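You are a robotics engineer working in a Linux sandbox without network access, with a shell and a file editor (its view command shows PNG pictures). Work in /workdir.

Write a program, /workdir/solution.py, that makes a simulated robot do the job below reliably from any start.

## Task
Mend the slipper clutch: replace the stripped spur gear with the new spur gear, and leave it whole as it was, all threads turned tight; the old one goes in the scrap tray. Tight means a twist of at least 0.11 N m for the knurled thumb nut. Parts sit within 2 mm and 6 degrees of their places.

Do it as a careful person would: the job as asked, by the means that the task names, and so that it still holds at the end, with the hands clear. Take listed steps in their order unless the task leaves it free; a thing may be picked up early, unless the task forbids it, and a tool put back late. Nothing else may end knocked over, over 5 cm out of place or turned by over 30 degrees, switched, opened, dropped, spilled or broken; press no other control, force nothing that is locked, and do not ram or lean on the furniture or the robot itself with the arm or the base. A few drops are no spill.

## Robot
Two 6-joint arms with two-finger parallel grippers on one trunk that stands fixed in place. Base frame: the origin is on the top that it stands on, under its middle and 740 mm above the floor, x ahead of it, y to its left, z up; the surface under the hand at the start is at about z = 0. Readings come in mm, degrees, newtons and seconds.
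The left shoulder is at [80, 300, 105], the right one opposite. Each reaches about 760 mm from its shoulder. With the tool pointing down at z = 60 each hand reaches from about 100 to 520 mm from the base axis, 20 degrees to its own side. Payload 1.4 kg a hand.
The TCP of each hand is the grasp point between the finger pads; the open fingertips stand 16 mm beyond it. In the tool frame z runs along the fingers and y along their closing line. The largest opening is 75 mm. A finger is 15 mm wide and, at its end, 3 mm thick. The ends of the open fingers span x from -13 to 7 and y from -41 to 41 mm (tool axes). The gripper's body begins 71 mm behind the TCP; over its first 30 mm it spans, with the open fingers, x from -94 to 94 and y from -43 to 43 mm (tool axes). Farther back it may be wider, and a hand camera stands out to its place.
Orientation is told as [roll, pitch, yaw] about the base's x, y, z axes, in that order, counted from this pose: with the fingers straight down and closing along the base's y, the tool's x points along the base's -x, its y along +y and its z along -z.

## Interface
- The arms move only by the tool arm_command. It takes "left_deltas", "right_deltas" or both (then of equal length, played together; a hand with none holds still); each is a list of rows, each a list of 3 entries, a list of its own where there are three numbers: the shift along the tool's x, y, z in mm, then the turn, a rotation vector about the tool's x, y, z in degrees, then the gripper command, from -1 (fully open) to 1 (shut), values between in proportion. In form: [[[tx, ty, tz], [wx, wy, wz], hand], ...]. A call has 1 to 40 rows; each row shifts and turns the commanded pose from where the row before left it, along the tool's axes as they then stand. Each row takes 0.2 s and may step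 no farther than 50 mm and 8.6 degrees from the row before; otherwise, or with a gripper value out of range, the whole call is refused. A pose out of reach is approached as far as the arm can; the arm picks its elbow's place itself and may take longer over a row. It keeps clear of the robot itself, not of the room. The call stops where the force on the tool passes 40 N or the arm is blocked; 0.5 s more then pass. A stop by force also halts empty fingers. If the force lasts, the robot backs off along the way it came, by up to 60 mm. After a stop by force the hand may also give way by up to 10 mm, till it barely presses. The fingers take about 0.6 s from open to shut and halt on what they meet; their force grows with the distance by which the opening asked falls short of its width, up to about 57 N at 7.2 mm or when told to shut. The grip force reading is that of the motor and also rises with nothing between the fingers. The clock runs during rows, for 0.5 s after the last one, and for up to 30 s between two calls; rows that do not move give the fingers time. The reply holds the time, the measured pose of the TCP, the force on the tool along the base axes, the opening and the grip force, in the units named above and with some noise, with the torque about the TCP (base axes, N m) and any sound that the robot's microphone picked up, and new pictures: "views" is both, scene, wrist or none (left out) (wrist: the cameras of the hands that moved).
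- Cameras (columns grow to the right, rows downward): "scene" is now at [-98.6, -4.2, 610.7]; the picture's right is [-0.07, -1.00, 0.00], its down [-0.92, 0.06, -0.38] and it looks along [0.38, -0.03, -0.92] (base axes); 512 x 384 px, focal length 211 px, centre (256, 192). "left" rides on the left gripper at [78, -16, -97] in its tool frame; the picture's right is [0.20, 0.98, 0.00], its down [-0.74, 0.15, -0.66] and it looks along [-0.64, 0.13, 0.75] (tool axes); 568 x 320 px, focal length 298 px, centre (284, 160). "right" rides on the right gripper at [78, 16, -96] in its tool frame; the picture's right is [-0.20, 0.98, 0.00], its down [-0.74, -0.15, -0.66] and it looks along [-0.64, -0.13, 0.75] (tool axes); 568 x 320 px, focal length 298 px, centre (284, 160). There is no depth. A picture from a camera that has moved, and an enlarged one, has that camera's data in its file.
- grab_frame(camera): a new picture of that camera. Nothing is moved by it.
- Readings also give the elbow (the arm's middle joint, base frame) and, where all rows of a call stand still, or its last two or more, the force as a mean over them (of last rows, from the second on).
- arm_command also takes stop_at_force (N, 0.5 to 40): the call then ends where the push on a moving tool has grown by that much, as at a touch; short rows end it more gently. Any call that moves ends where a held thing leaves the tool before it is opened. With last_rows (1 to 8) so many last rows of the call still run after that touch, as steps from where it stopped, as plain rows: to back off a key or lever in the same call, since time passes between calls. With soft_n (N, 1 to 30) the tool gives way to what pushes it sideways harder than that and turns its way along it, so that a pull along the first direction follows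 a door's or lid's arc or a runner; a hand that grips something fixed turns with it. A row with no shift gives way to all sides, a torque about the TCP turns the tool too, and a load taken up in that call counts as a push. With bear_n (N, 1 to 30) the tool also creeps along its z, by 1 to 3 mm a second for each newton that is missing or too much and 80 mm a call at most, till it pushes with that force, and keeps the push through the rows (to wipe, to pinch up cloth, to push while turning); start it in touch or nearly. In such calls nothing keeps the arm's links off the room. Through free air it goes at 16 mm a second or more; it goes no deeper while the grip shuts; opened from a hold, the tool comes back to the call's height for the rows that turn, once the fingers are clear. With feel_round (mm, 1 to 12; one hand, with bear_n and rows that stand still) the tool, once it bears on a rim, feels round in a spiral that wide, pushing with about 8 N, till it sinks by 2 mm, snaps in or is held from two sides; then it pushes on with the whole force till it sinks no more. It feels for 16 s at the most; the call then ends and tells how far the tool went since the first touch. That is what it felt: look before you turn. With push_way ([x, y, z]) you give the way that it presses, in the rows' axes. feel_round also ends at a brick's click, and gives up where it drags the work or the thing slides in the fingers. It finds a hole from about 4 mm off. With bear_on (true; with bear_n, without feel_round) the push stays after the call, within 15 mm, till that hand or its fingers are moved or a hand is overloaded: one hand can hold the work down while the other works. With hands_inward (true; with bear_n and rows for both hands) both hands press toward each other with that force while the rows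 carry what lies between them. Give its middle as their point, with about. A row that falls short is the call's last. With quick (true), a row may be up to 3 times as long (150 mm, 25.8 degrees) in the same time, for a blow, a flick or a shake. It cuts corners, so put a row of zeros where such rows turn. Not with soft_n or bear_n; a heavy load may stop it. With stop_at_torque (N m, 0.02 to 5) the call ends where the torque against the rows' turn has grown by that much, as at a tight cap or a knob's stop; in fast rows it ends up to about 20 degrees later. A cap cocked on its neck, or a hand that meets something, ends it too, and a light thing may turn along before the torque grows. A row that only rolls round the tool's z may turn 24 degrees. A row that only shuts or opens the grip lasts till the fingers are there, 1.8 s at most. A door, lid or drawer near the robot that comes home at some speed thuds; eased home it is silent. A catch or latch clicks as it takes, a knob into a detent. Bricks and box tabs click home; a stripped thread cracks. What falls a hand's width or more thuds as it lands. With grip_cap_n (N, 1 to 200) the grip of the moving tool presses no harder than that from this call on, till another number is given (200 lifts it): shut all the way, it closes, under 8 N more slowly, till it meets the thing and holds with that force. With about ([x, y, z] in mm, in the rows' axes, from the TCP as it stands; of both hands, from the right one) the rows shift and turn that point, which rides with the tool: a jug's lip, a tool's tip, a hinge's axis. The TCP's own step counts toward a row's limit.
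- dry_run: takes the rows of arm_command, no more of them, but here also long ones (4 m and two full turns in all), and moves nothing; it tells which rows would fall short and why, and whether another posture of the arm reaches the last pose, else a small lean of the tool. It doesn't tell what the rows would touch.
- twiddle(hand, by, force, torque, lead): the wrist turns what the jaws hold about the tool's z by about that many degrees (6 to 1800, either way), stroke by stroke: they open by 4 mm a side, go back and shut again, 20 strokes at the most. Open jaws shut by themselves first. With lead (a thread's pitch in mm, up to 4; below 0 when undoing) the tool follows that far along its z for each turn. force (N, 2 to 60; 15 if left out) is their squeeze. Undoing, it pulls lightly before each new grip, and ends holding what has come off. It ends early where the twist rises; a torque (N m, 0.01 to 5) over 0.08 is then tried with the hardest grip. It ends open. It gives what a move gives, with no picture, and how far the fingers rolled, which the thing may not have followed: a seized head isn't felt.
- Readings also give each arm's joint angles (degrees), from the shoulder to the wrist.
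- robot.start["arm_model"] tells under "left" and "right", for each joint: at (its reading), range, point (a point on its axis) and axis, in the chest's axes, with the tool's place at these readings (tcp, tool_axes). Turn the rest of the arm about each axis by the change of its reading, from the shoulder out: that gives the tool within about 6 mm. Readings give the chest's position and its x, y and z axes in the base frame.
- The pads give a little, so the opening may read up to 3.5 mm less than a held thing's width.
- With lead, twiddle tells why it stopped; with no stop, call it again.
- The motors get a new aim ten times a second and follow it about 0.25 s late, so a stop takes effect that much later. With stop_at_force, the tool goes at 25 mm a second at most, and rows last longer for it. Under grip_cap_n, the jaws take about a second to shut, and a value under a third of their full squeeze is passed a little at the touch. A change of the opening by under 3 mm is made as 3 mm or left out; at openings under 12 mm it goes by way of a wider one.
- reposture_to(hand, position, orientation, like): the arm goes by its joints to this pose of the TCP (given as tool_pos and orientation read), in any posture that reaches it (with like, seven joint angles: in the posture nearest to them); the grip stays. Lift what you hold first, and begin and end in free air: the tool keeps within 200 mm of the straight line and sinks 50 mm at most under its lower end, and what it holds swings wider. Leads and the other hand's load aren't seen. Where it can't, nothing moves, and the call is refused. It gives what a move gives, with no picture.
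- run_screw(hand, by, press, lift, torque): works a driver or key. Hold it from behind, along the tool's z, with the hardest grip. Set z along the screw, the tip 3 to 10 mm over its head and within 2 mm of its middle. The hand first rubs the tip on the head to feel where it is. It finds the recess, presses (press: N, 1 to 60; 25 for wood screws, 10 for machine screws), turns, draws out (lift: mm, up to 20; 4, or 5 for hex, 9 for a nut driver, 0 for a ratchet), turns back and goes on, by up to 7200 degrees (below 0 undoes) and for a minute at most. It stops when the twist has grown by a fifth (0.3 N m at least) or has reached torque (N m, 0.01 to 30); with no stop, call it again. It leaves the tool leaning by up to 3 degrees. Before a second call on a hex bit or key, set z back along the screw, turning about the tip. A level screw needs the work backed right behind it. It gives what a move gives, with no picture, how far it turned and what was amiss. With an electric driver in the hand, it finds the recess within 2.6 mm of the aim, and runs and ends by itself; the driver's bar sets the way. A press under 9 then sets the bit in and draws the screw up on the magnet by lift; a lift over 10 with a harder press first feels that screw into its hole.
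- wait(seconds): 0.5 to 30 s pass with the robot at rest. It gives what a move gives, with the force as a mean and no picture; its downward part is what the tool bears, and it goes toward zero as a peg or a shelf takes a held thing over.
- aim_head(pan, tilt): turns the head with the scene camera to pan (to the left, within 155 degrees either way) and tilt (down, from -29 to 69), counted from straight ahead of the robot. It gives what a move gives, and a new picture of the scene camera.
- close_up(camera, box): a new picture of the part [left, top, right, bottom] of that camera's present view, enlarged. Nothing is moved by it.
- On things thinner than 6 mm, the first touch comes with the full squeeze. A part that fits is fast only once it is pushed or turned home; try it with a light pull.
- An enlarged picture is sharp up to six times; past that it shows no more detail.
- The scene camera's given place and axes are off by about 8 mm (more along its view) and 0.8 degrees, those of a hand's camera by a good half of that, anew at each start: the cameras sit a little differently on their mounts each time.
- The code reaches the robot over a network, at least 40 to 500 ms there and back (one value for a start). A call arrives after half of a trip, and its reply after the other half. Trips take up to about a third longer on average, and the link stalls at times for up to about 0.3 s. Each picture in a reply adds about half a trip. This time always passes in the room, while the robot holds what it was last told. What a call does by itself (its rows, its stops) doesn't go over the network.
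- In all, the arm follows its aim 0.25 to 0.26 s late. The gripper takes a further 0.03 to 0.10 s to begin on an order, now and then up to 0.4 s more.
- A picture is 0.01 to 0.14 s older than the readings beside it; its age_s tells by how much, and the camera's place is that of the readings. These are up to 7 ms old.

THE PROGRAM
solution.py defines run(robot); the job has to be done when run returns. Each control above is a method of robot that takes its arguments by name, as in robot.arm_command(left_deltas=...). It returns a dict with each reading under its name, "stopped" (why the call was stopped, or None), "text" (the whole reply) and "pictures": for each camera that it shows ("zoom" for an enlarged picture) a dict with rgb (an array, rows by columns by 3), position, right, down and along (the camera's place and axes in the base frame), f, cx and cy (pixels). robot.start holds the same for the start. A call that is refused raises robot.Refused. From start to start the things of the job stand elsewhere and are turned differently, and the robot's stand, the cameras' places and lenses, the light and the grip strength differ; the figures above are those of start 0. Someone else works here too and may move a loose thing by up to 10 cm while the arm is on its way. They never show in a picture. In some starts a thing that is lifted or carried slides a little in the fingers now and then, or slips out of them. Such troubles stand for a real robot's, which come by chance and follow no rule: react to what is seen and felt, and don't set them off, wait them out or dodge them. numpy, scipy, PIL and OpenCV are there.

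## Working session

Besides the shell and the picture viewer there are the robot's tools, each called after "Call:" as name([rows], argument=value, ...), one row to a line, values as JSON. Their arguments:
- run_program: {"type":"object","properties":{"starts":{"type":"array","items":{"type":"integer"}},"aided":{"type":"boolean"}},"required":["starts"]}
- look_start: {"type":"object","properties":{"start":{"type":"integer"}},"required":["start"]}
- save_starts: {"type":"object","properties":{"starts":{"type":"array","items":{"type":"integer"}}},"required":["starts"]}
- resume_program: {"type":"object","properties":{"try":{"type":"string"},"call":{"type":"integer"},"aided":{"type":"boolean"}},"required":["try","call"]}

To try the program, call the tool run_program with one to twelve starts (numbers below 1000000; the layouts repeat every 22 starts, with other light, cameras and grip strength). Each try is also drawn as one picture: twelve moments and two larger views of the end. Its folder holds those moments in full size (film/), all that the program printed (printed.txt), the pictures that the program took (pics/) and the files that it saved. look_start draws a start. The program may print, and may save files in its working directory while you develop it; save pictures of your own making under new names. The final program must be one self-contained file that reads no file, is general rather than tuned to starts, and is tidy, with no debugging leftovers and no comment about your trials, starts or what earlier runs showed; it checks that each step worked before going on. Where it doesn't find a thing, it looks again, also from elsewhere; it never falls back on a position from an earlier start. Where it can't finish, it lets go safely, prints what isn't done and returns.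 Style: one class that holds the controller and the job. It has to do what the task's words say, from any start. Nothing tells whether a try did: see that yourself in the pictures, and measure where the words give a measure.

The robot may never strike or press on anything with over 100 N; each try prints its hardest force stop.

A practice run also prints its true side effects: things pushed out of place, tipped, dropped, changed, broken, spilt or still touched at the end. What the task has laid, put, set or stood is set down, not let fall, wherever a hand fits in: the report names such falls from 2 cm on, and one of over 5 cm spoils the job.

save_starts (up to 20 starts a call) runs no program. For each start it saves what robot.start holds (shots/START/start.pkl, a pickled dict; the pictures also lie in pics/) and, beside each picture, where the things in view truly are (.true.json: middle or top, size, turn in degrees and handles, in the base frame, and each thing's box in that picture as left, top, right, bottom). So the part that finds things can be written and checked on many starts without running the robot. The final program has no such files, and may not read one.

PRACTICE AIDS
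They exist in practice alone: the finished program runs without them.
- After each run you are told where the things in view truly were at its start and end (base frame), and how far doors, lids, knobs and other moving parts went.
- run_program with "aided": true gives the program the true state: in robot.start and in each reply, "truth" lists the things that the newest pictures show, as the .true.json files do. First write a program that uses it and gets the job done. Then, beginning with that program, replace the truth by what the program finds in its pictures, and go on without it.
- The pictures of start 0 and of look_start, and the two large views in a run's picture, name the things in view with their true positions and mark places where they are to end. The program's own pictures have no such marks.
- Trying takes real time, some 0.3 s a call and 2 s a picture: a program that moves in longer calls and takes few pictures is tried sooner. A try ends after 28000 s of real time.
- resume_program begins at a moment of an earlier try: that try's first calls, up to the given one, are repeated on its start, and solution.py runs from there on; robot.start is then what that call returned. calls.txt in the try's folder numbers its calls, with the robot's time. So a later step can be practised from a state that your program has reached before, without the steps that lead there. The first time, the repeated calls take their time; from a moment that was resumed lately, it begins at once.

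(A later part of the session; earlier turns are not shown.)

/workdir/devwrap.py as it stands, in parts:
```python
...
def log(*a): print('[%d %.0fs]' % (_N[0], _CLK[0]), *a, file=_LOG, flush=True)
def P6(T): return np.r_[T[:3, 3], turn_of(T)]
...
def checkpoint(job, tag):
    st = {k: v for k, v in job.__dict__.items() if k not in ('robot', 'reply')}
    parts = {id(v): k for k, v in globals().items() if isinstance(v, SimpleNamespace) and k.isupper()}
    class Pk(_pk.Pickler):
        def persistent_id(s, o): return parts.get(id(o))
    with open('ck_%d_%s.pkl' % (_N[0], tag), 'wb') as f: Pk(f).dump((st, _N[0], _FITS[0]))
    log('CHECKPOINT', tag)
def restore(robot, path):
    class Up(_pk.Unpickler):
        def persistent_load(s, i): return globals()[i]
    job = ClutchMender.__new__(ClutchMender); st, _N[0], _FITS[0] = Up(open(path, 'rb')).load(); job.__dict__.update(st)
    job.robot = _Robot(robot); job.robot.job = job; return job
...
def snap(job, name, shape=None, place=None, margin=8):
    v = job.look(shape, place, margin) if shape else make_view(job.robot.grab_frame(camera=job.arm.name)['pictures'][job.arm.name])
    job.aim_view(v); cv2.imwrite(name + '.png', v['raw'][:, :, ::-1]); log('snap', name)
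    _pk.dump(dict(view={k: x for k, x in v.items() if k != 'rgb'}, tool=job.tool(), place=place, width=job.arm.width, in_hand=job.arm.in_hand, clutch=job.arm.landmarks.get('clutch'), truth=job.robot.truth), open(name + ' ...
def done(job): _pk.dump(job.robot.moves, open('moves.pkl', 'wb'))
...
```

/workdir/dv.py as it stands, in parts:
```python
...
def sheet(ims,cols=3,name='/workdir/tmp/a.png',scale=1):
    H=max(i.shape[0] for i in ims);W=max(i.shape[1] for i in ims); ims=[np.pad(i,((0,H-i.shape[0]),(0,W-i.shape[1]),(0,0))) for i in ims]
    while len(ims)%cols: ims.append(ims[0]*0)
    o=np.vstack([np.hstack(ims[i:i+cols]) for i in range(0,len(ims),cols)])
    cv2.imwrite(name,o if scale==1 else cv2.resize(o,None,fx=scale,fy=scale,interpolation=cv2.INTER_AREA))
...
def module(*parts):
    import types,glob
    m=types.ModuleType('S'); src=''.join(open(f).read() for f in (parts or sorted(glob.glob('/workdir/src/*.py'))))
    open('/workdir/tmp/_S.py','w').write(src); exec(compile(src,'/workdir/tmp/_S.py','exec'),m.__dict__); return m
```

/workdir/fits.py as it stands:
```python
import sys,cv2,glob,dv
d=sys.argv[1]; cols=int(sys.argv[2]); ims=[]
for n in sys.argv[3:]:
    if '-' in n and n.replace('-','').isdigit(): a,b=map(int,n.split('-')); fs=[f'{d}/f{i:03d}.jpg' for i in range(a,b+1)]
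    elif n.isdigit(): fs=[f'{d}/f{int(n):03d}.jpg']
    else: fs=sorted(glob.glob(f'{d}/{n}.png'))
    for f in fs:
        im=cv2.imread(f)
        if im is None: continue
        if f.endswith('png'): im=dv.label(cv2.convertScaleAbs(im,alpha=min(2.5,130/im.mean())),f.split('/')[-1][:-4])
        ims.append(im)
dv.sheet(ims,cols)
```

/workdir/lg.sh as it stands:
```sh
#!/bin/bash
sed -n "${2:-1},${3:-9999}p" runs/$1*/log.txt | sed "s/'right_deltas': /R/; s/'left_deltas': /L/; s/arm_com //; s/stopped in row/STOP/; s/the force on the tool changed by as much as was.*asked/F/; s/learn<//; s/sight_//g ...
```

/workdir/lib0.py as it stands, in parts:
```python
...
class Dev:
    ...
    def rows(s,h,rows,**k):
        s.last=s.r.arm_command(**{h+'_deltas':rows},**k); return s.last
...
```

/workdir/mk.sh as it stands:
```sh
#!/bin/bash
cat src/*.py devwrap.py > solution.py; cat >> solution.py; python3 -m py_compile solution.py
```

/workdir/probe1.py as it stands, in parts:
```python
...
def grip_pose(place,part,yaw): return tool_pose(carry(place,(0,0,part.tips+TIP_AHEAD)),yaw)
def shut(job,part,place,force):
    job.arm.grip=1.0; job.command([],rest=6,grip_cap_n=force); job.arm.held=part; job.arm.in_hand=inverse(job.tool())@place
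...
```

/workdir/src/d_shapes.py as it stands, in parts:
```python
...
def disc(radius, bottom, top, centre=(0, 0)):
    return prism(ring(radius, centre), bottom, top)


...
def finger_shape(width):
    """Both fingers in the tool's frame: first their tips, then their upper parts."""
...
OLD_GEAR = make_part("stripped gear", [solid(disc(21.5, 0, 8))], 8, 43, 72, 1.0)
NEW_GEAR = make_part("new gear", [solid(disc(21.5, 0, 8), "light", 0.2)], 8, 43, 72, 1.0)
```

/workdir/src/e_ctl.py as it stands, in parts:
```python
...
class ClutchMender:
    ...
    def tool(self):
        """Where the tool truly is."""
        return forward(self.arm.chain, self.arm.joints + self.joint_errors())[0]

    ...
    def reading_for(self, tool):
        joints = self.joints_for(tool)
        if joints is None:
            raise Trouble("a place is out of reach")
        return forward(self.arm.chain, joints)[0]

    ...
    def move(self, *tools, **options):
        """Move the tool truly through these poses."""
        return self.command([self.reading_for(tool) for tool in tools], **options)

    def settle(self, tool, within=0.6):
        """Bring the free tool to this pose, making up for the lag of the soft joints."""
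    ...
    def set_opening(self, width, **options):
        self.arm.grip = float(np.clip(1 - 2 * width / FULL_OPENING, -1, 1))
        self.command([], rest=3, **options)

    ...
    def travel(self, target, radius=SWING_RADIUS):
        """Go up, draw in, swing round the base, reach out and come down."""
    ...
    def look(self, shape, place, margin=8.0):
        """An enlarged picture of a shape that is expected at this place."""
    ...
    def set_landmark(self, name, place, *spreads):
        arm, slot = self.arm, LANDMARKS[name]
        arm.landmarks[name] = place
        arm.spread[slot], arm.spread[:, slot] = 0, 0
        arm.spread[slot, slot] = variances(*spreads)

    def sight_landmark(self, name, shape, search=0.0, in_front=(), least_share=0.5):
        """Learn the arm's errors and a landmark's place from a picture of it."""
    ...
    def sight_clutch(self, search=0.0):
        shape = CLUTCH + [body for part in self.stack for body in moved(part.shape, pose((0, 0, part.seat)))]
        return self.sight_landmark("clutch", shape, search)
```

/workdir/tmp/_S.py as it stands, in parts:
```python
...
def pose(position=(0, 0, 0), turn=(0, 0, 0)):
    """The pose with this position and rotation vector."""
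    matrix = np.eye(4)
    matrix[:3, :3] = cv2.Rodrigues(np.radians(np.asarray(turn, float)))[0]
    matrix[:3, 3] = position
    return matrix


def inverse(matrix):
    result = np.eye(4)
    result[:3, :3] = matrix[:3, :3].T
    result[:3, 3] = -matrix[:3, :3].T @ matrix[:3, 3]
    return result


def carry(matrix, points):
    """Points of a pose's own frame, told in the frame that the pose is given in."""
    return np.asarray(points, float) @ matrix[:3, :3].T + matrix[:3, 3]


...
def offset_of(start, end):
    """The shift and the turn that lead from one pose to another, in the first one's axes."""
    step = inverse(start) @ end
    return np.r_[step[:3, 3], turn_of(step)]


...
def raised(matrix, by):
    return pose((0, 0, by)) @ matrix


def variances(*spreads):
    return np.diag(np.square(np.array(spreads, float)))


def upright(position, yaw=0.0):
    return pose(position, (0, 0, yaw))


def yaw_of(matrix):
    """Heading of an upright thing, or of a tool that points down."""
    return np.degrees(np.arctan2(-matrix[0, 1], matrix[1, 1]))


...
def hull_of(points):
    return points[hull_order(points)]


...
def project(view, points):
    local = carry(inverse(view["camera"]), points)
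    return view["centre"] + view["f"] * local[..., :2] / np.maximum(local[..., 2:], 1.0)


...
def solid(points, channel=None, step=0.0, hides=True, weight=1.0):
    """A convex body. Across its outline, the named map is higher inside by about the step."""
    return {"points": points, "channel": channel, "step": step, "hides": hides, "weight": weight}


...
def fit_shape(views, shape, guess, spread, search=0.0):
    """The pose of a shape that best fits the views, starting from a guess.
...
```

View /workdir/tmp/a.png

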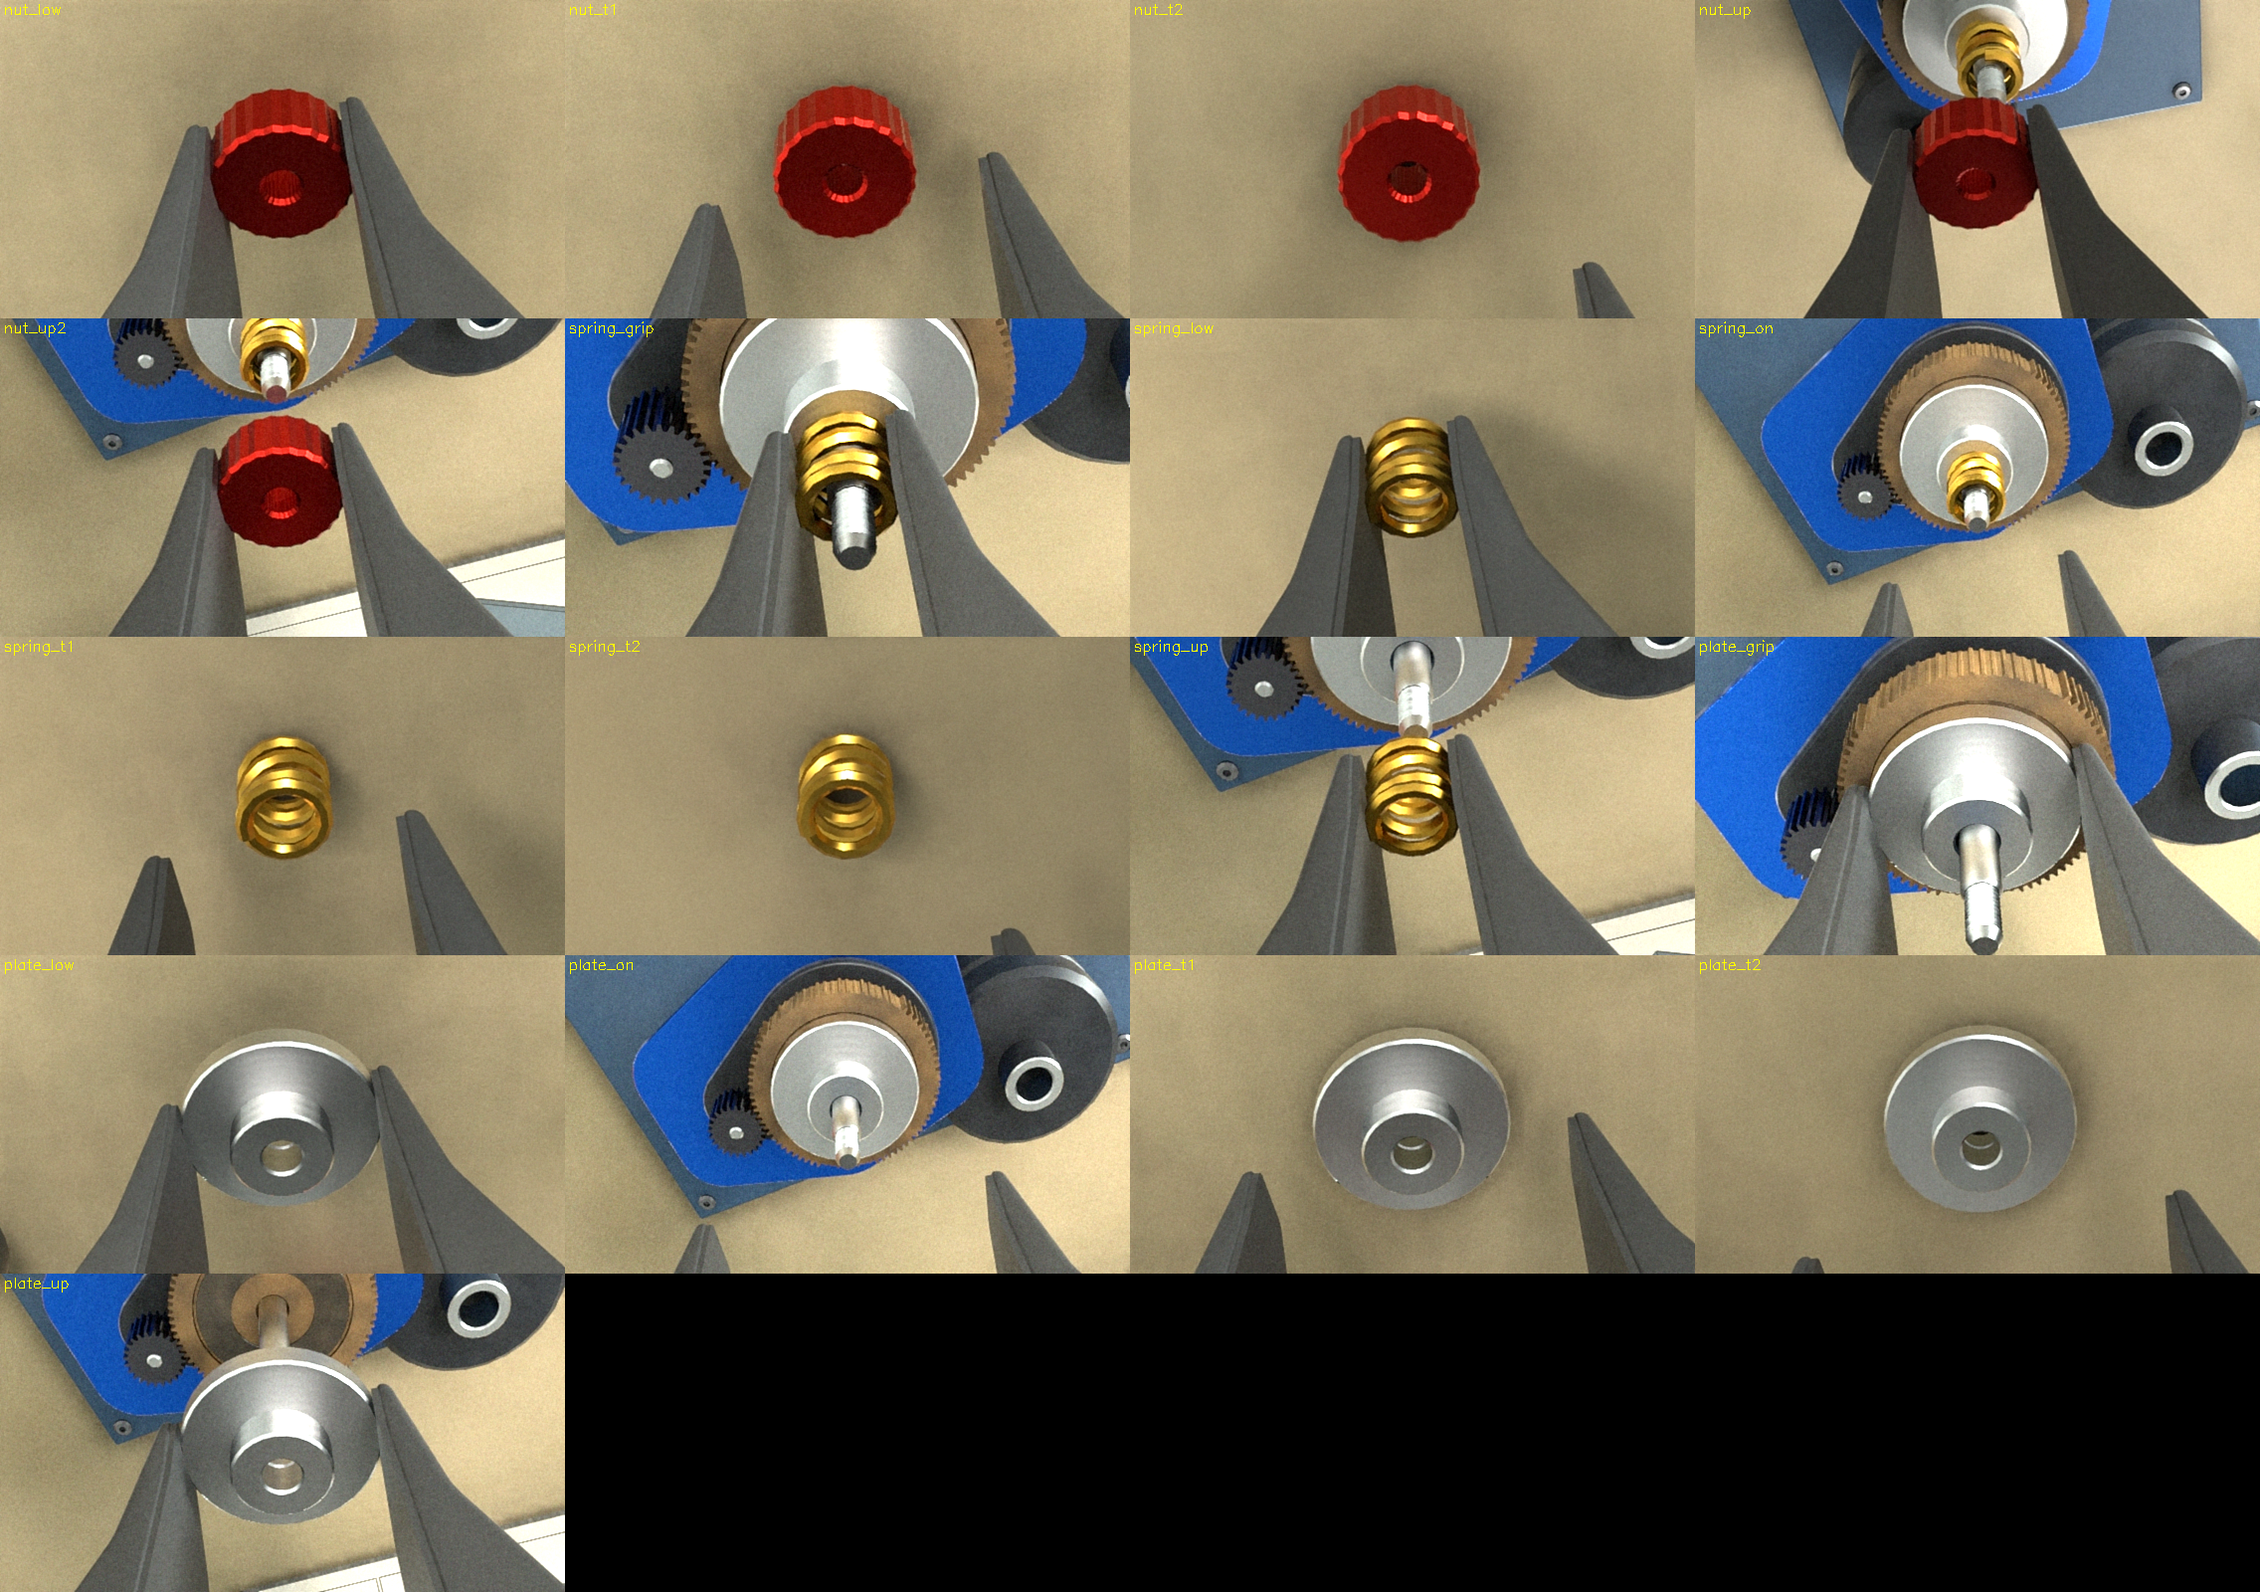

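```bash
cd /workdir; grep -E '^\[(205|197|22) ' runs/013_start1/log.txt | cut -c100-900; python3 fits.py runs/013_start1 3 'gear_*' 'tray*' 'new*' 20
```

```text
 [-2.2, 0.7, 0.0] T [-0.01, -0.02, 0.02] w 42.2 15.3 stopped in row 5 (right hand): the force on the tool changed by as much as was asked; the commanded pose now lies on the row's line, as far along as the tool got ["stopped in row 5 (right hand): the force on the tool changed by as much as was asked; the commanded pose now lies on the row's line, as far along as the tool got"]
.01, -0.01, -0.02] w 60.3 0.0  ["right hand out of reach, approached as far as the arm can: row 1 (row 1: the arm would meet the robot's body; short by 16.0 mm and 0.0 degrees)"]
```

View /workdir/tmp/a.png

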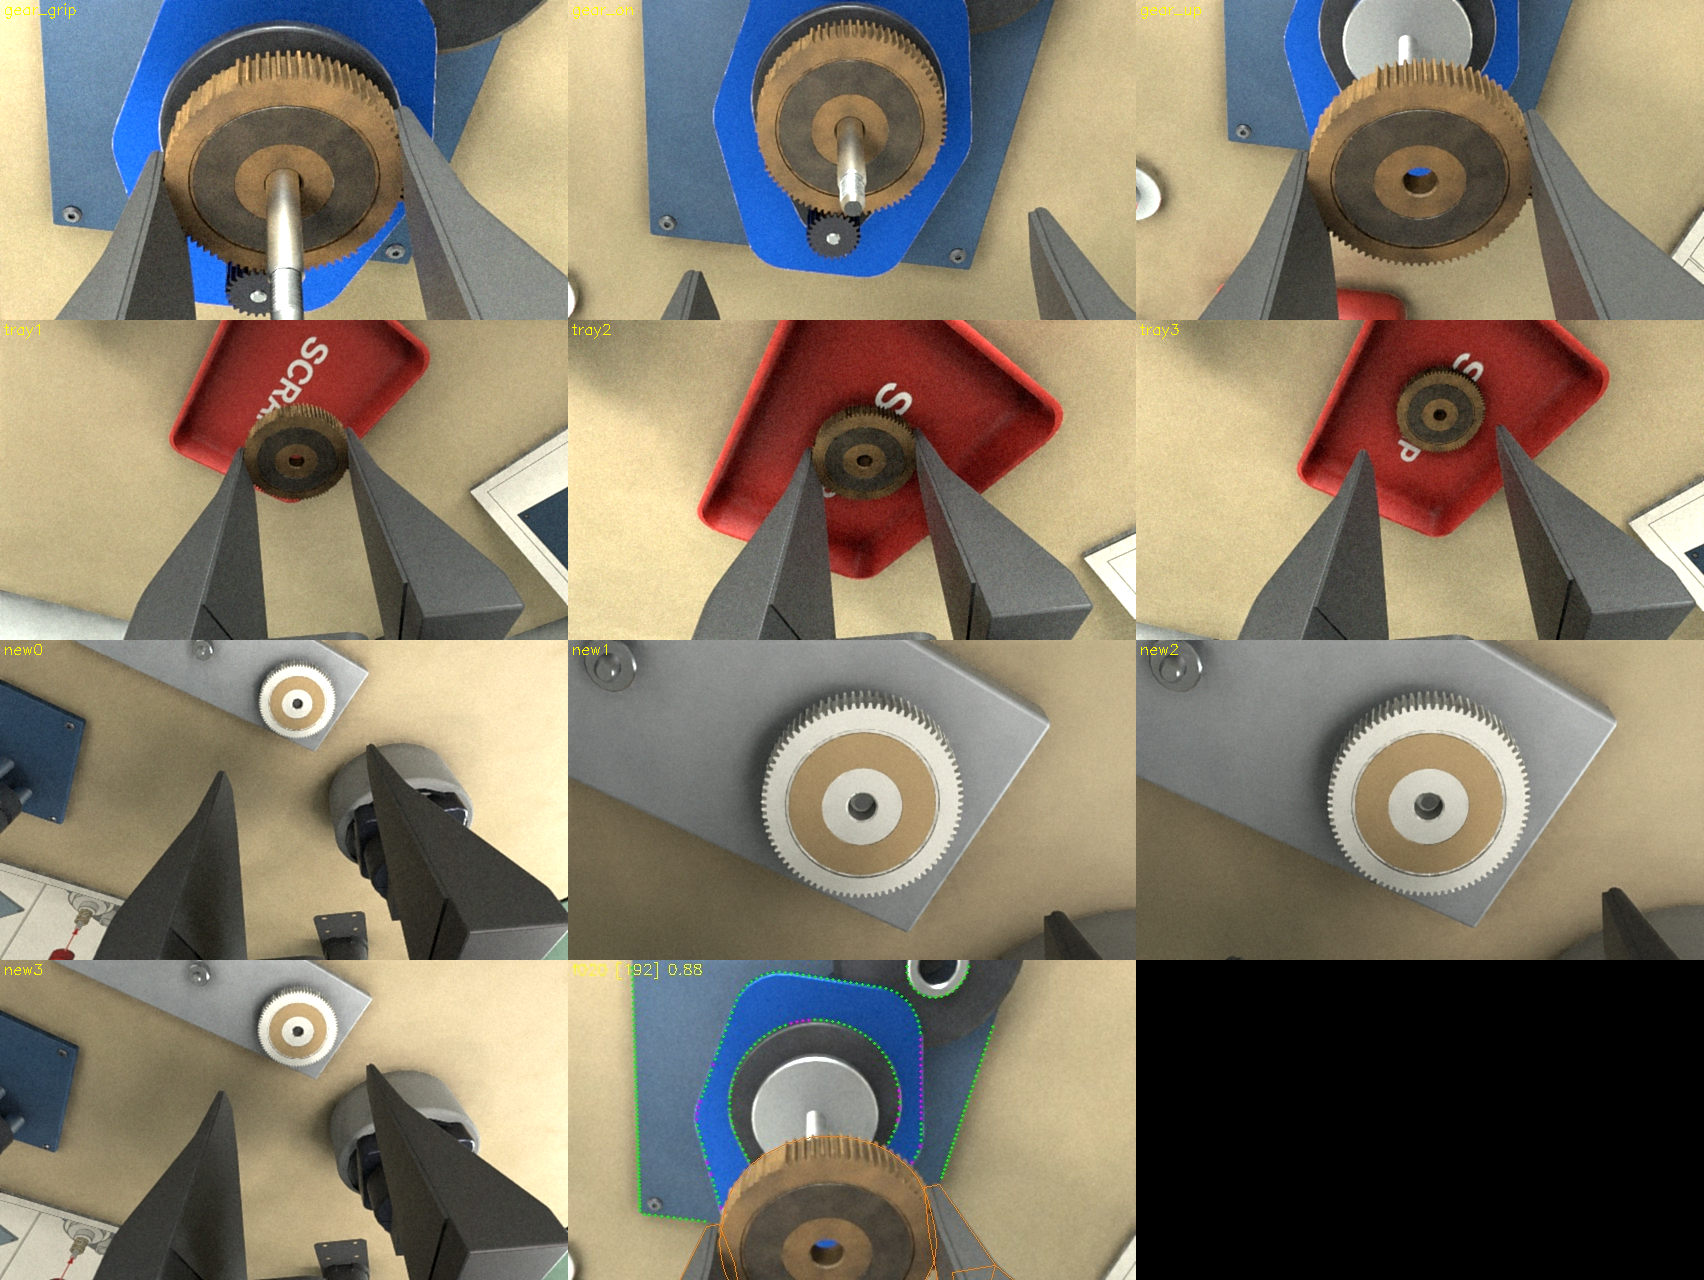

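```bash
cd /workdir; python3 - <<'EOF'
s=open('src/d_shapes.py').read()
s=s.replace('''[solid(disc(21.5, 0, 8), "light", 0.2)]''','''[solid(disc(21.5, 0, 8), hides=False), solid(disc(15.8, 8, 8), "blue", -0.15, hides=False), solid(disc(8.6, 8, 8), "blue", 0.15, hides=False)]''')
open('src/d_shapes.py','w').write(s)
EOF
cat >> probe1.py <<'EOF'
def X(part): return [solid(part.shape[0]['points'],'x')]
def dry(job,*tools):
    a=job.arm.aim; rows=[]
    for t in tools:
        r=job.reading_for(t); rows.append([*offset_of(a,r).reshape(2,3).tolist(),job.arm.grip]); a=r
    r=job.robot.dry_run(**{job.arm.name+'_deltas':rows}); return r
EOF
(cat probe1.py; cat <<'EOF'
def run(robot):
    job=restore(robot,'/workdir/runs/013_start1/ck_207_apart.pkl'); arm=job.arm; C=lambda z=0:raised(arm.landmarks['clutch'],z)
    job.robot.wait(seconds=.5); arm.aim=arm.read
    job.set_landmark('thing',upright((55,-106,20),0),10,10,.3,.2,.2,.01); job.sight_landmark('thing',NEW_GEAR.shape,15); G=lambda:arm.landmarks['thing']
    log(P6(G())); job.move(raised(job.tool(),10))
    for y in (90,60,30,0,120,150):
        t=grip_pose(G(),NEW_GEAR,y); r=dry(job,raised(t,80),t); log(y,{k:v for k,v in r.items()})
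    t=grip_pose(G(),NEW_GEAR,20); job.move(raised(t,70)); job.sight_landmark('thing',NEW_GEAR.shape,4)
    t=grip_pose(G(),NEW_GEAR,20); job.move(raised(t,14)); job.sight_landmark('thing',NEW_GEAR.shape,3)
    t=grip_pose(G(),NEW_GEAR,20); job.move(t); job.settle(t); shut(job,NEW_GEAR,G(),20); snap(job,'new_grip',X(NEW_GEAR),G(),10); log(P6(arm.in_hand))
    job.move(raised(t,12),pace=4)
    def inhand():
        v=job.look(X(arm.held),job.tool()@arm.in_hand,6); v['camera']=arm.mount; v['hidden']=[hull_of(project(v,b['points'])) for b in finger_shape(arm.width)]
        p,sh,_=fit_shape([v],arm.held.shape,arm.in_hand,variances(1,1,1,2,2,.01),2); arm.in_hand=p; log('INHAND',P6(p))
    inhand()
    def at(z,dx=0,dy=0):
        y=yaw_of(C())+15; P=C(z); P=upright(P[:3,3],y)@pose((dx,dy,0))@upright((0,0,0),yaw_of(job.tool()@arm.in_hand)-yaw_of(job.tool())); return P@inverse(arm.in_hand)
    job.travel(at(122)); job.sight_clutch(3); inhand(); job.move(at(117)); job.sight_clutch(0); checkpoint(job,'gearover')
    for dx,dy in ((0,0),(1,0),(-1,0),(0,1),(0,-1),(2,0),(-2,0),(0,2),(0,-2),(3,0),(0,0)):
        job.move(at(117,dx,dy)); job.settle(at(117,dx,dy),0.4); p0=offset_of(at(117),job.tool())
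        st=job.move(at(104,dx,dy),pace=2,stop_at_force=6); P=inverse(C())@job.tool()@arm.in_hand
        log('TRY',dx,dy,'start',p0[:3],'stopped',st,'z %.1f'%P[2,3],offset_of(at(P[2,3]),job.tool())[:3])
        job.move(at(117,dx,dy),pace=4)
    inhand(); job.move(at(104),pace=2,stop_at_force=6); job.move(at(69),pace=4,stop_at_force=6); log('SEAT',P6(inverse(C())@job.tool()@arm.in_hand))
    job.set_opening(54); arm.held=None; job.stack=[NEW_GEAR]; job.move(raised(job.tool(),20)); snap(job,'new_on',X(NEW_GEAR),C(72),10); job.sight_clutch(0); job.move(raised(job.tool(),35))
    checkpoint(job,'gearon'); done(job)
EOF
) | ./mk.sh
```

```text
(no output)
```

Call:
resume_program(try="runs/013_start1", call=207, aided=true)

```text
start 1: the program ran to its end; ended at 451 s after 111 calls; force stops 0; side effects: none; picture: runs/014_start1/film.png
truly, at the start (base frame, mm): new spur gear middle [60.0, -106.0, 24.0], turned -39.0 degrees; gear cover middle [320.0, -136.0, 92.0], turned -45.0 degrees; scrap tray top [467.0, -311.0, 4.0], turned -45.0 degrees; scrap tray middle [467.0, -311.0, 13.0], turned -45.0 degrees; leaflet middle [509.0, 35.0, 133.0], turned -48.0 degrees; peg block middle [101.0, -139.0, 13.0], turned -39.0 degrees
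truly, at the end (base frame, mm): new spur gear middle [315.0, -131.0, 76.0], turned -89.0 degrees; slipper plate middle [322.0, -293.0, 6.0], turned -78.0 degrees; slipper spring middle [238.0, -367.0, 7.0], turned -101.0 degrees; knurled thumb nut middle [252.0, -281.0, 5.0], turned -149.0 degrees; gear cover middle [359.0, -392.0, 29.0], turned -18.0 degrees; stripped spur gear middle [463.0, -302.0, 8.0], turned -21.0 degrees; scrap tray top [467.0, -305.0, 4.0], turned -45.0 degrees; peg block middle [101.0, -139.0, 13.0], turned -39.0 degrees; leaflet middle [509.0, 35.0, 133.0], turned -48.0 degrees; scrap tray middle [467.0, -305.0, 13.0], turned -45.0 degrees
```

```bash
cd /workdir; W=330 ./lg.sh 014 1 42 | grep -v dry_run; W=200 ./lg.sh 014 | grep -E 'TRY|SEAT|INHAND|STOP'; python3 fits.py runs/014_start1 3 21-30 'new*'
```

```text
[208 345s] wait {'seconds': 0.5} [50.8, -99.9, 96.4] [2.6, -1.6, 90.2] F [-0.4, 0.7, 0.8] T [-0.03, -0.01, -0.02] w 60.3 0.0  
[209 345s] f021 landmark<run share 0.40 moved [-1.1  -2.27  0.52  0.08 -0.01  0.05]
[209 345s] [  55. -106.   20.    0.    0.    0.]
[210 346s] {R1} [50.6, -99.9, 105.2] [2.6, -1.5, 90.2] F [0.0, -0.1, -1.3] T [-0.01, 0.0, 0.02] w 60.3 0.0  
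[211 346s] 90 {'stopped': None, 'text': "right hand would fall short: row 2 (row 2: the arm would meet the robot's body; short by 69.0 mm and 0.0 degrees; no clear posture reaches the last pose from here; it does with the tool turned by [11.0, 11.0, 0.0] degrees about the base axes)", 'right hand would fall short': "row 2 (row 2
[212 346s] 60 {'stopped': None, 'text': 'every row is in reach', 'every row is in reach': '', 'truth': [{'name': 'new spur gear', 'centre': [60.0, -106.0, 24.0], 'size': [43.0, 43.0, 8.0], 'yaw': -39.0, 'tilt': 0, 'foot_top_z': [20.0, 28.0]}, {'name': 'slipper plate', 'centre': [322.0, -293.0, 6.0], 'size': [34.0, 34.0, 12.0], '
[213 346s] 30 {'stopped': None, 'text': 'every row is in reach', 'every row is in reach': '', 'truth': [{'name': 'new spur gear', 'centre': [60.0, -106.0, 24.0], 'size': [43.0, 43.0, 8.0], 'yaw': -39.0, 'tilt': 0, 'foot_top_z': [20.0, 28.0]}, {'name': 'slipper plate', 'centre': [322.0, -293.0, 6.0], 'size': [34.0, 34.0, 12.0], '
[214 346s] 0 {'stopped': None, 'text': 'every row is in reach', 'every row is in reach': '', 'truth': [{'name': 'new spur gear', 'centre': [60.0, -106.0, 24.0], 'size': [43.0, 43.0, 8.0], 'yaw': -39.0, 'tilt': 0, 'foot_top_z': [20.0, 28.0]}, {'name': 'slipper plate', 'centre': [322.0, -293.0, 6.0], 'size': [34.0, 34.0, 12.0], 'y
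[215 346s] 120 {'stopped': None, 'text': "right hand would fall short: row 1, 2 (row 1: the arm would meet the robot's body; short by 7.0 mm and 25.0 degrees; no clear posture reaches the last pose from here; it does with the tool turned by [4.0, 14.0, 0.0] degrees about the base axes)", 'right hand would fall short': "row 1, 2 
[216 346s] 150 {'stopped': None, 'text': "right hand would fall short: row 1, 2 (row 1: the arm would meet the robot's body; short by 7.0 mm and 55.0 degrees; no clear posture reaches the last pose from here; it does with the tool turned by [8.0, 13.0, 0.0] degrees about the base axes)", 'right hand would fall short': "row 1, 2 
[217 349s] {R9} [48.3, -95.9, 106.8] [2.6, 1.3, 20.2] F [-0.5, -1.6, -0.8] T [0.02, -0.01, -0.01] w 60.3 0.0  
[218 349s] f022 landmark<run share 0.89 moved [-4.57 -1.89  6.15  0.3  -0.23  0.31]
[219 350s] {R2} [44.0, -97.1, 56.2] [2.6, 1.3, 20.1] F [0.0, 0.1, 1.3] T [-0.02, 0.05, -0.03] w 60.3 0.1  
[220 350s] f023 landmark<run share 0.85 moved [-1.25  0.03  0.11 -0.09 -0.08 -1.42]
[221 352s] {R1} [42.6, -97.3, 41.5] [2.6, 1.4, 18.9] F [0.8, 0.2, 1.4] T [-0.01, 0.04, 0.03] w 60.3 0.1  
[222 352s] {R1} [44.4, -98.6, 41.5] [2.6, 1.3, 18.8] F [0.4, 1.8, 1.0] T [0.02, 0.02, 0.01] w 60.3 0.0  
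[223 353s] {R1} [44.4, -98.9, 41.7] [2.7, 1.3, 18.8] F [-0.6, 1.6, 0.9] T [0.0, 0.03, 0.0] w 60.3 0.1  
[224 354s] {R1} [44.7, -100.2, 42.0] [2.6, 1.3, 18.8] F [-0.4, 1.5, 0.7] T [0.04, -0.02, 0.01] w 60.3 0.0  
[225 357s] {R6, 'grip_cap_n': 20} [44.5, -101.3, 41.6] [2.7, 1.3, 18.9] F [-0.5, 1.0, -1.3] T [0.0, 0.03, -0.02] w 42.2 17.5  
[226 357s] snap new_grip
[226 357s] [ -0.61   1.16  16.   -31.23 177.12   0.18]
[227 358s] {R3} [43.4, -98.8, 52.4] [2.6, 1.3, 18.9] F [-0.3, 0.4, -2.0] T [0.02, -0.02, 0.04] w 42.2 16.8  
[228 358s] f024 inhand<run<<module> share 0.94 moved [ 0.16 -0.63 -0.28 -0.79  0.05  0.  ]
[228 358s] INHAND [  -0.5     0.41   16.28   31.25 -177.22   -1.39]
[229 363s] {R17} [310.6, -124.3, 140.1] [3.8, 0.6, -30.0] F [0.1, -0.1, 0.9] T [0.03, 0.06, 0.01] w 42.2 17.0  
[230 363s] f025 landmark<clutch share 0.86 moved [-0.87  0.57 -0.91 -0.    0.03  0.23]
[231 363s] f026 inhand<run<<module> share 0.90 moved [-0.04  0.02  0.07 -0.06 -0.12  0.  ]
[231 363s] INHAND [ -0.48   0.43  16.21 -31.25 177.18   1.51]
[232 364s] {R1} [310.3, -123.5, 134.2] [3.6, 1.2, -30.0] F [0.2, -0.1, 0.5] T [-0.01, -0.04, 0.04] w 42.2 17.3  
[233 364s] f027 landmark<clutch share 0.85 moved [ 0.4   0.09 -0.03  0.02 -0.04 -0.03]
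[233 364s] CHECKPOINT gearover
[234 365s] {R1} [310.0, -124.0, 133.1] [3.6, 1.4, -30.0] F [-0.6, 0.1, 1.2] T [0.01, 0.06, -0.02] w 42.2 17.0  
[235 366s] {R1} [309.9, -124.7, 133.0] [3.6, 1.3, -29.7] F [-1.4, -0.2, -1.6] T [-0.02, 0.01, -0.02] w 42.2 17.1  
[236 367s] {R1} [310.4, -125.1, 133.5] [3.6, 1.2, -29.5] F [2.5, 1.4, 0.9] T [0.02, 0.05, 0.02] w 42.2 16.9  
[237 368s] {R1} [311.3, -125.5, 133.7] [3.7, 1.2, -29.9] F [-2.4, -0.2, 1.0] T [-0.02, -0.02, 0.03] w 42.2 17.5  
[238 368s] {R1} [311.4, -125.4, 133.8] [3.4, 1.2, -29.8] F [-2.7, -0.7, -0.9] T [0.06, 0.02, -0.01] w 42.2 17.0  
[228 358s] INHAND [  -0.5     0.41   16.28   31.25 -177.22   -1.39]
[231 363s] INHAND [ -0.48   0.43  16.21 -31.25 177.18   1.51]
[239 370s] TRY 0 0 start [ 0.93 -0.29 -0.53] stopped False z 103.3 [ 3.82 -0.01 -0.01]
[246 378s] TRY 1 0 start [ 0.79 -0.39 -0.72] stopped False z 103.9 [ 3.02 -0.06 -0.01]
[253 386s] TRY -1 0 start [ 1.62 -0.26 -0.26] stopped False z 101.9 [ 4.24  0.17 -0.  ]
[260 393s] TRY 0 1 start [ 1.65 -0.26  0.27] stopped False z 103.5 [4.22 0.54 0.  ]
[267 401s] TRY 0 -1 start [ 0.68 -1.08 -0.44] stopped False z 103.6 [ 3.57  0.15 -0.  ]
[274 407s] {R8, 'stop_at_force': 6} [310.2, -125.6, 134.9] [3.5, 2.1, -29.7] F [-1.2, 0.3, -0.4] T [0.02, 0.06, 0.03] w 42.2 17.2 STOP 2 (right hand): F; the commanded pose now lies on the row's line,
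[274 407s] TRY 2 0 start [-0.25 -0.28 -0.87] stopped True z 118.6 [ 1.97 -1.04 -0.03]
[281 414s] TRY -2 0 start [ 2.26 -0.1  -0.19] stopped False z 103.8 [ 2.79 -0.64 -0.02]
[288 421s] {R8, 'stop_at_force': 6} [309.2, -124.5, 133.9] [3.1, 1.7, -29.6] F [-0.5, 0.4, -0.6] T [-0.02, 0.04, 0.04] w 42.2 16.7 STOP 3 (right hand): F; the commanded pose now lies on the row's line
[288 421s] TRY 0 2 start [ 0.8   0.94 -0.98] stopped True z 117.7 [ 3.23 -0.65 -0.02]
[295 428s] TRY 0 -2 start [ 0.53 -1.48 -0.67] stopped False z 105.6 [ 2.65 -0.6  -0.01]
[302 435s] {R7, 'stop_at_force': 6} [310.1, -124.7, 124.4] [3.8, 2.3, -29.6] F [2.0, 0.1, 0.9] T [0.0, -0.03, 0.01] w 42.0 16.5 STOP 7 (right hand): F; the commanded pose now lies on the row's line, a
[302 435s] TRY 3 0 start [-0.77 -0.63 -0.92] stopped True z 108.1 [ 2.53 -0.32 -0.01]
[309 442s] {R7, 'stop_at_force': 6} [310.2, -124.9, 133.1] [3.7, 1.4, -29.8] F [-1.0, -0.7, -0.2] T [0.04, 0.05, -0.03] w 42.0 16.4 STOP 3 (right hand): F; the commanded pose now lies on the row's lin
[309 442s] TRY 0 0 start [ 0.19 -0.19 -0.15] stopped True z 116.7 [ 2.22 -0.47 -0.01]
[311 442s] INHAND [   0.06    0.4    16.02   29.94 -169.22   -3.18]
[313 447s] {R9, 'stop_at_force': 6} [306.8, -123.0, 91.9] [3.1, -6.3, -29.7] F [-0.8, -0.7, -0.8] T [0.02, 0.01, -0.01] w 42.2 16.5 STOP 9 (right hand): F; the commanded pose now lies on the row's lin
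[313 447s] SEAT [-2.88 -1.85 75.68 -0.28  0.77 -4.72][ WARN:0@0.044] global loadsave.cpp:275 findDecoder imread_('runs/014_start1/f030.jpg'): can't open/read file: check file path/integrity
```

View /workdir/tmp/a.png

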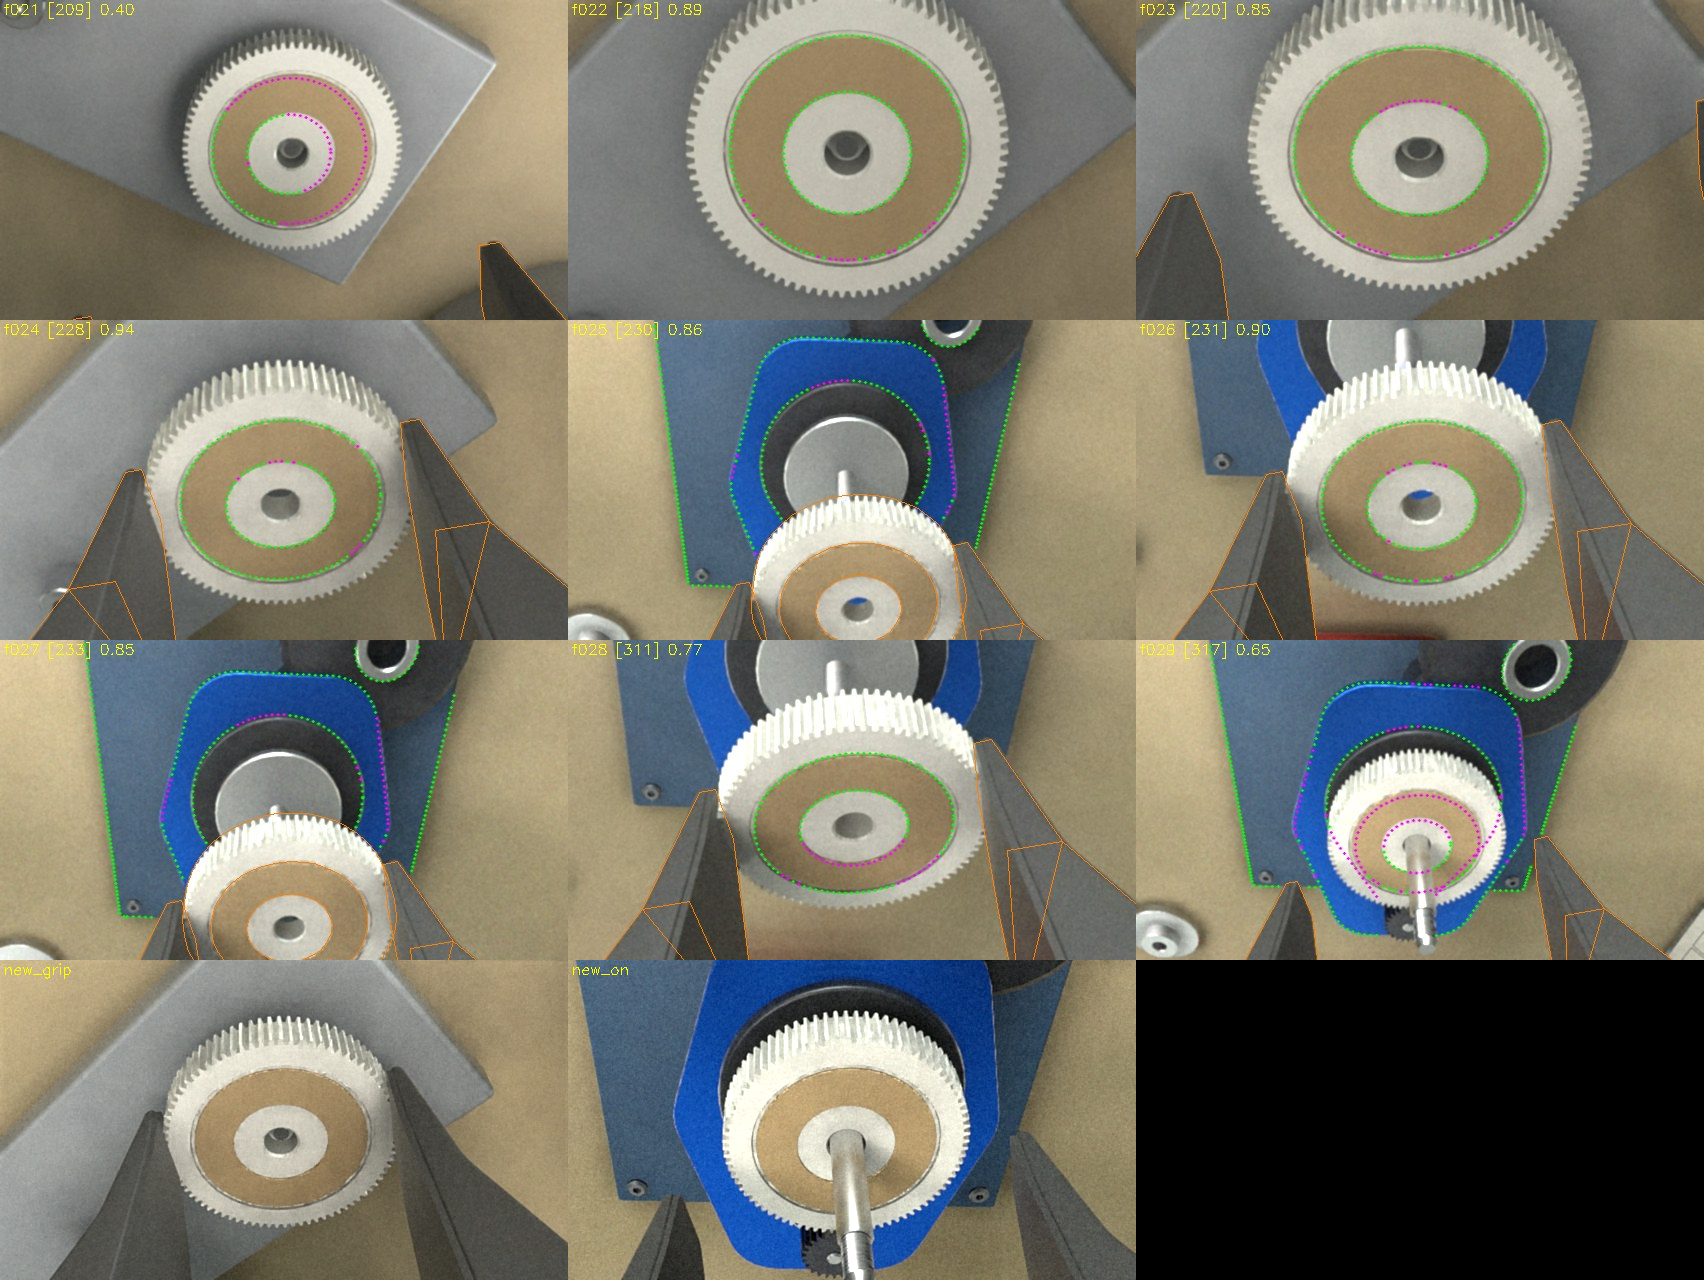

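```bash
cd /workdir
cat >> dv.py <<'EOF'
def load(S,path):
    D=pickle.load(open(path,'rb')); v=D['view']; v['rgb']=cv2.GaussianBlur(v['raw'].astype(np.float32),(0,0),0.7)+6; return D,v
def circles(S,v,place,rz,k=3,box=None):
    im=v['raw'][:,:,::-1]; im=cv2.resize(cv2.convertScaleAbs(im,alpha=min(2.5,130/im.mean())),None,fx=k,fy=k,interpolation=cv2.INTER_CUBIC)
    P=[]
    for r,z in rz:
        p=(S.project(v,S.carry(place,S.disc(r,z,z)[:48]))+.5)*k-.5; P.append(p)
        for q in p: cv2.circle(im,tuple(np.round(q*16).astype(int)),20,(0,0,255),-1,cv2.LINE_AA,4)
    P=np.vstack(P); a=np.maximum(P.min(0)-25,0).astype(int); b=(P.max(0)+25).astype(int); return im[a[1]:b[1],a[0]:b[0]]
EOF
cat > t13.py <<'EOF'
from dv import *
S=module(); R='runs/013_start1/'; ims=[]
for n,z0,rz in (('gear_grip',72,[(16.5,8),(9,8),(3.2,8),(21.5,8),(21.5,0),(3,33),(2.5,41),(1.5,42.5)]),('plate_grip',80,[(17,0),(17,3),(16.3,3.7),(8,6),(8,12),(3.2,12)]),('spring_grip',92,[(6.5,0),(6.5,14),(4.6,14)])):
    D,v=load(S,R+n+'.pkl'); ims.append(circles(S,v,S.raised(D['clutch'],z0),rz,2))
for n,rz in (('plate_t1',[(17,0),(17,3),(16.3,3.7),(8,6),(8,12),(3.2,12)]),('spring_t1',[(6.5,0),(6.5,14),(4.6,14)]),('nut_t1',[(10,0),(10,9.3),(9.3,10),(3.3,10)])):
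    D,v=load(S,R+n+'.pkl'); ims.append(circles(S,v,D['place'],rz,3))
sheet(ims,3)
EOF
python3 t13.py
```

```text
(no output)
```

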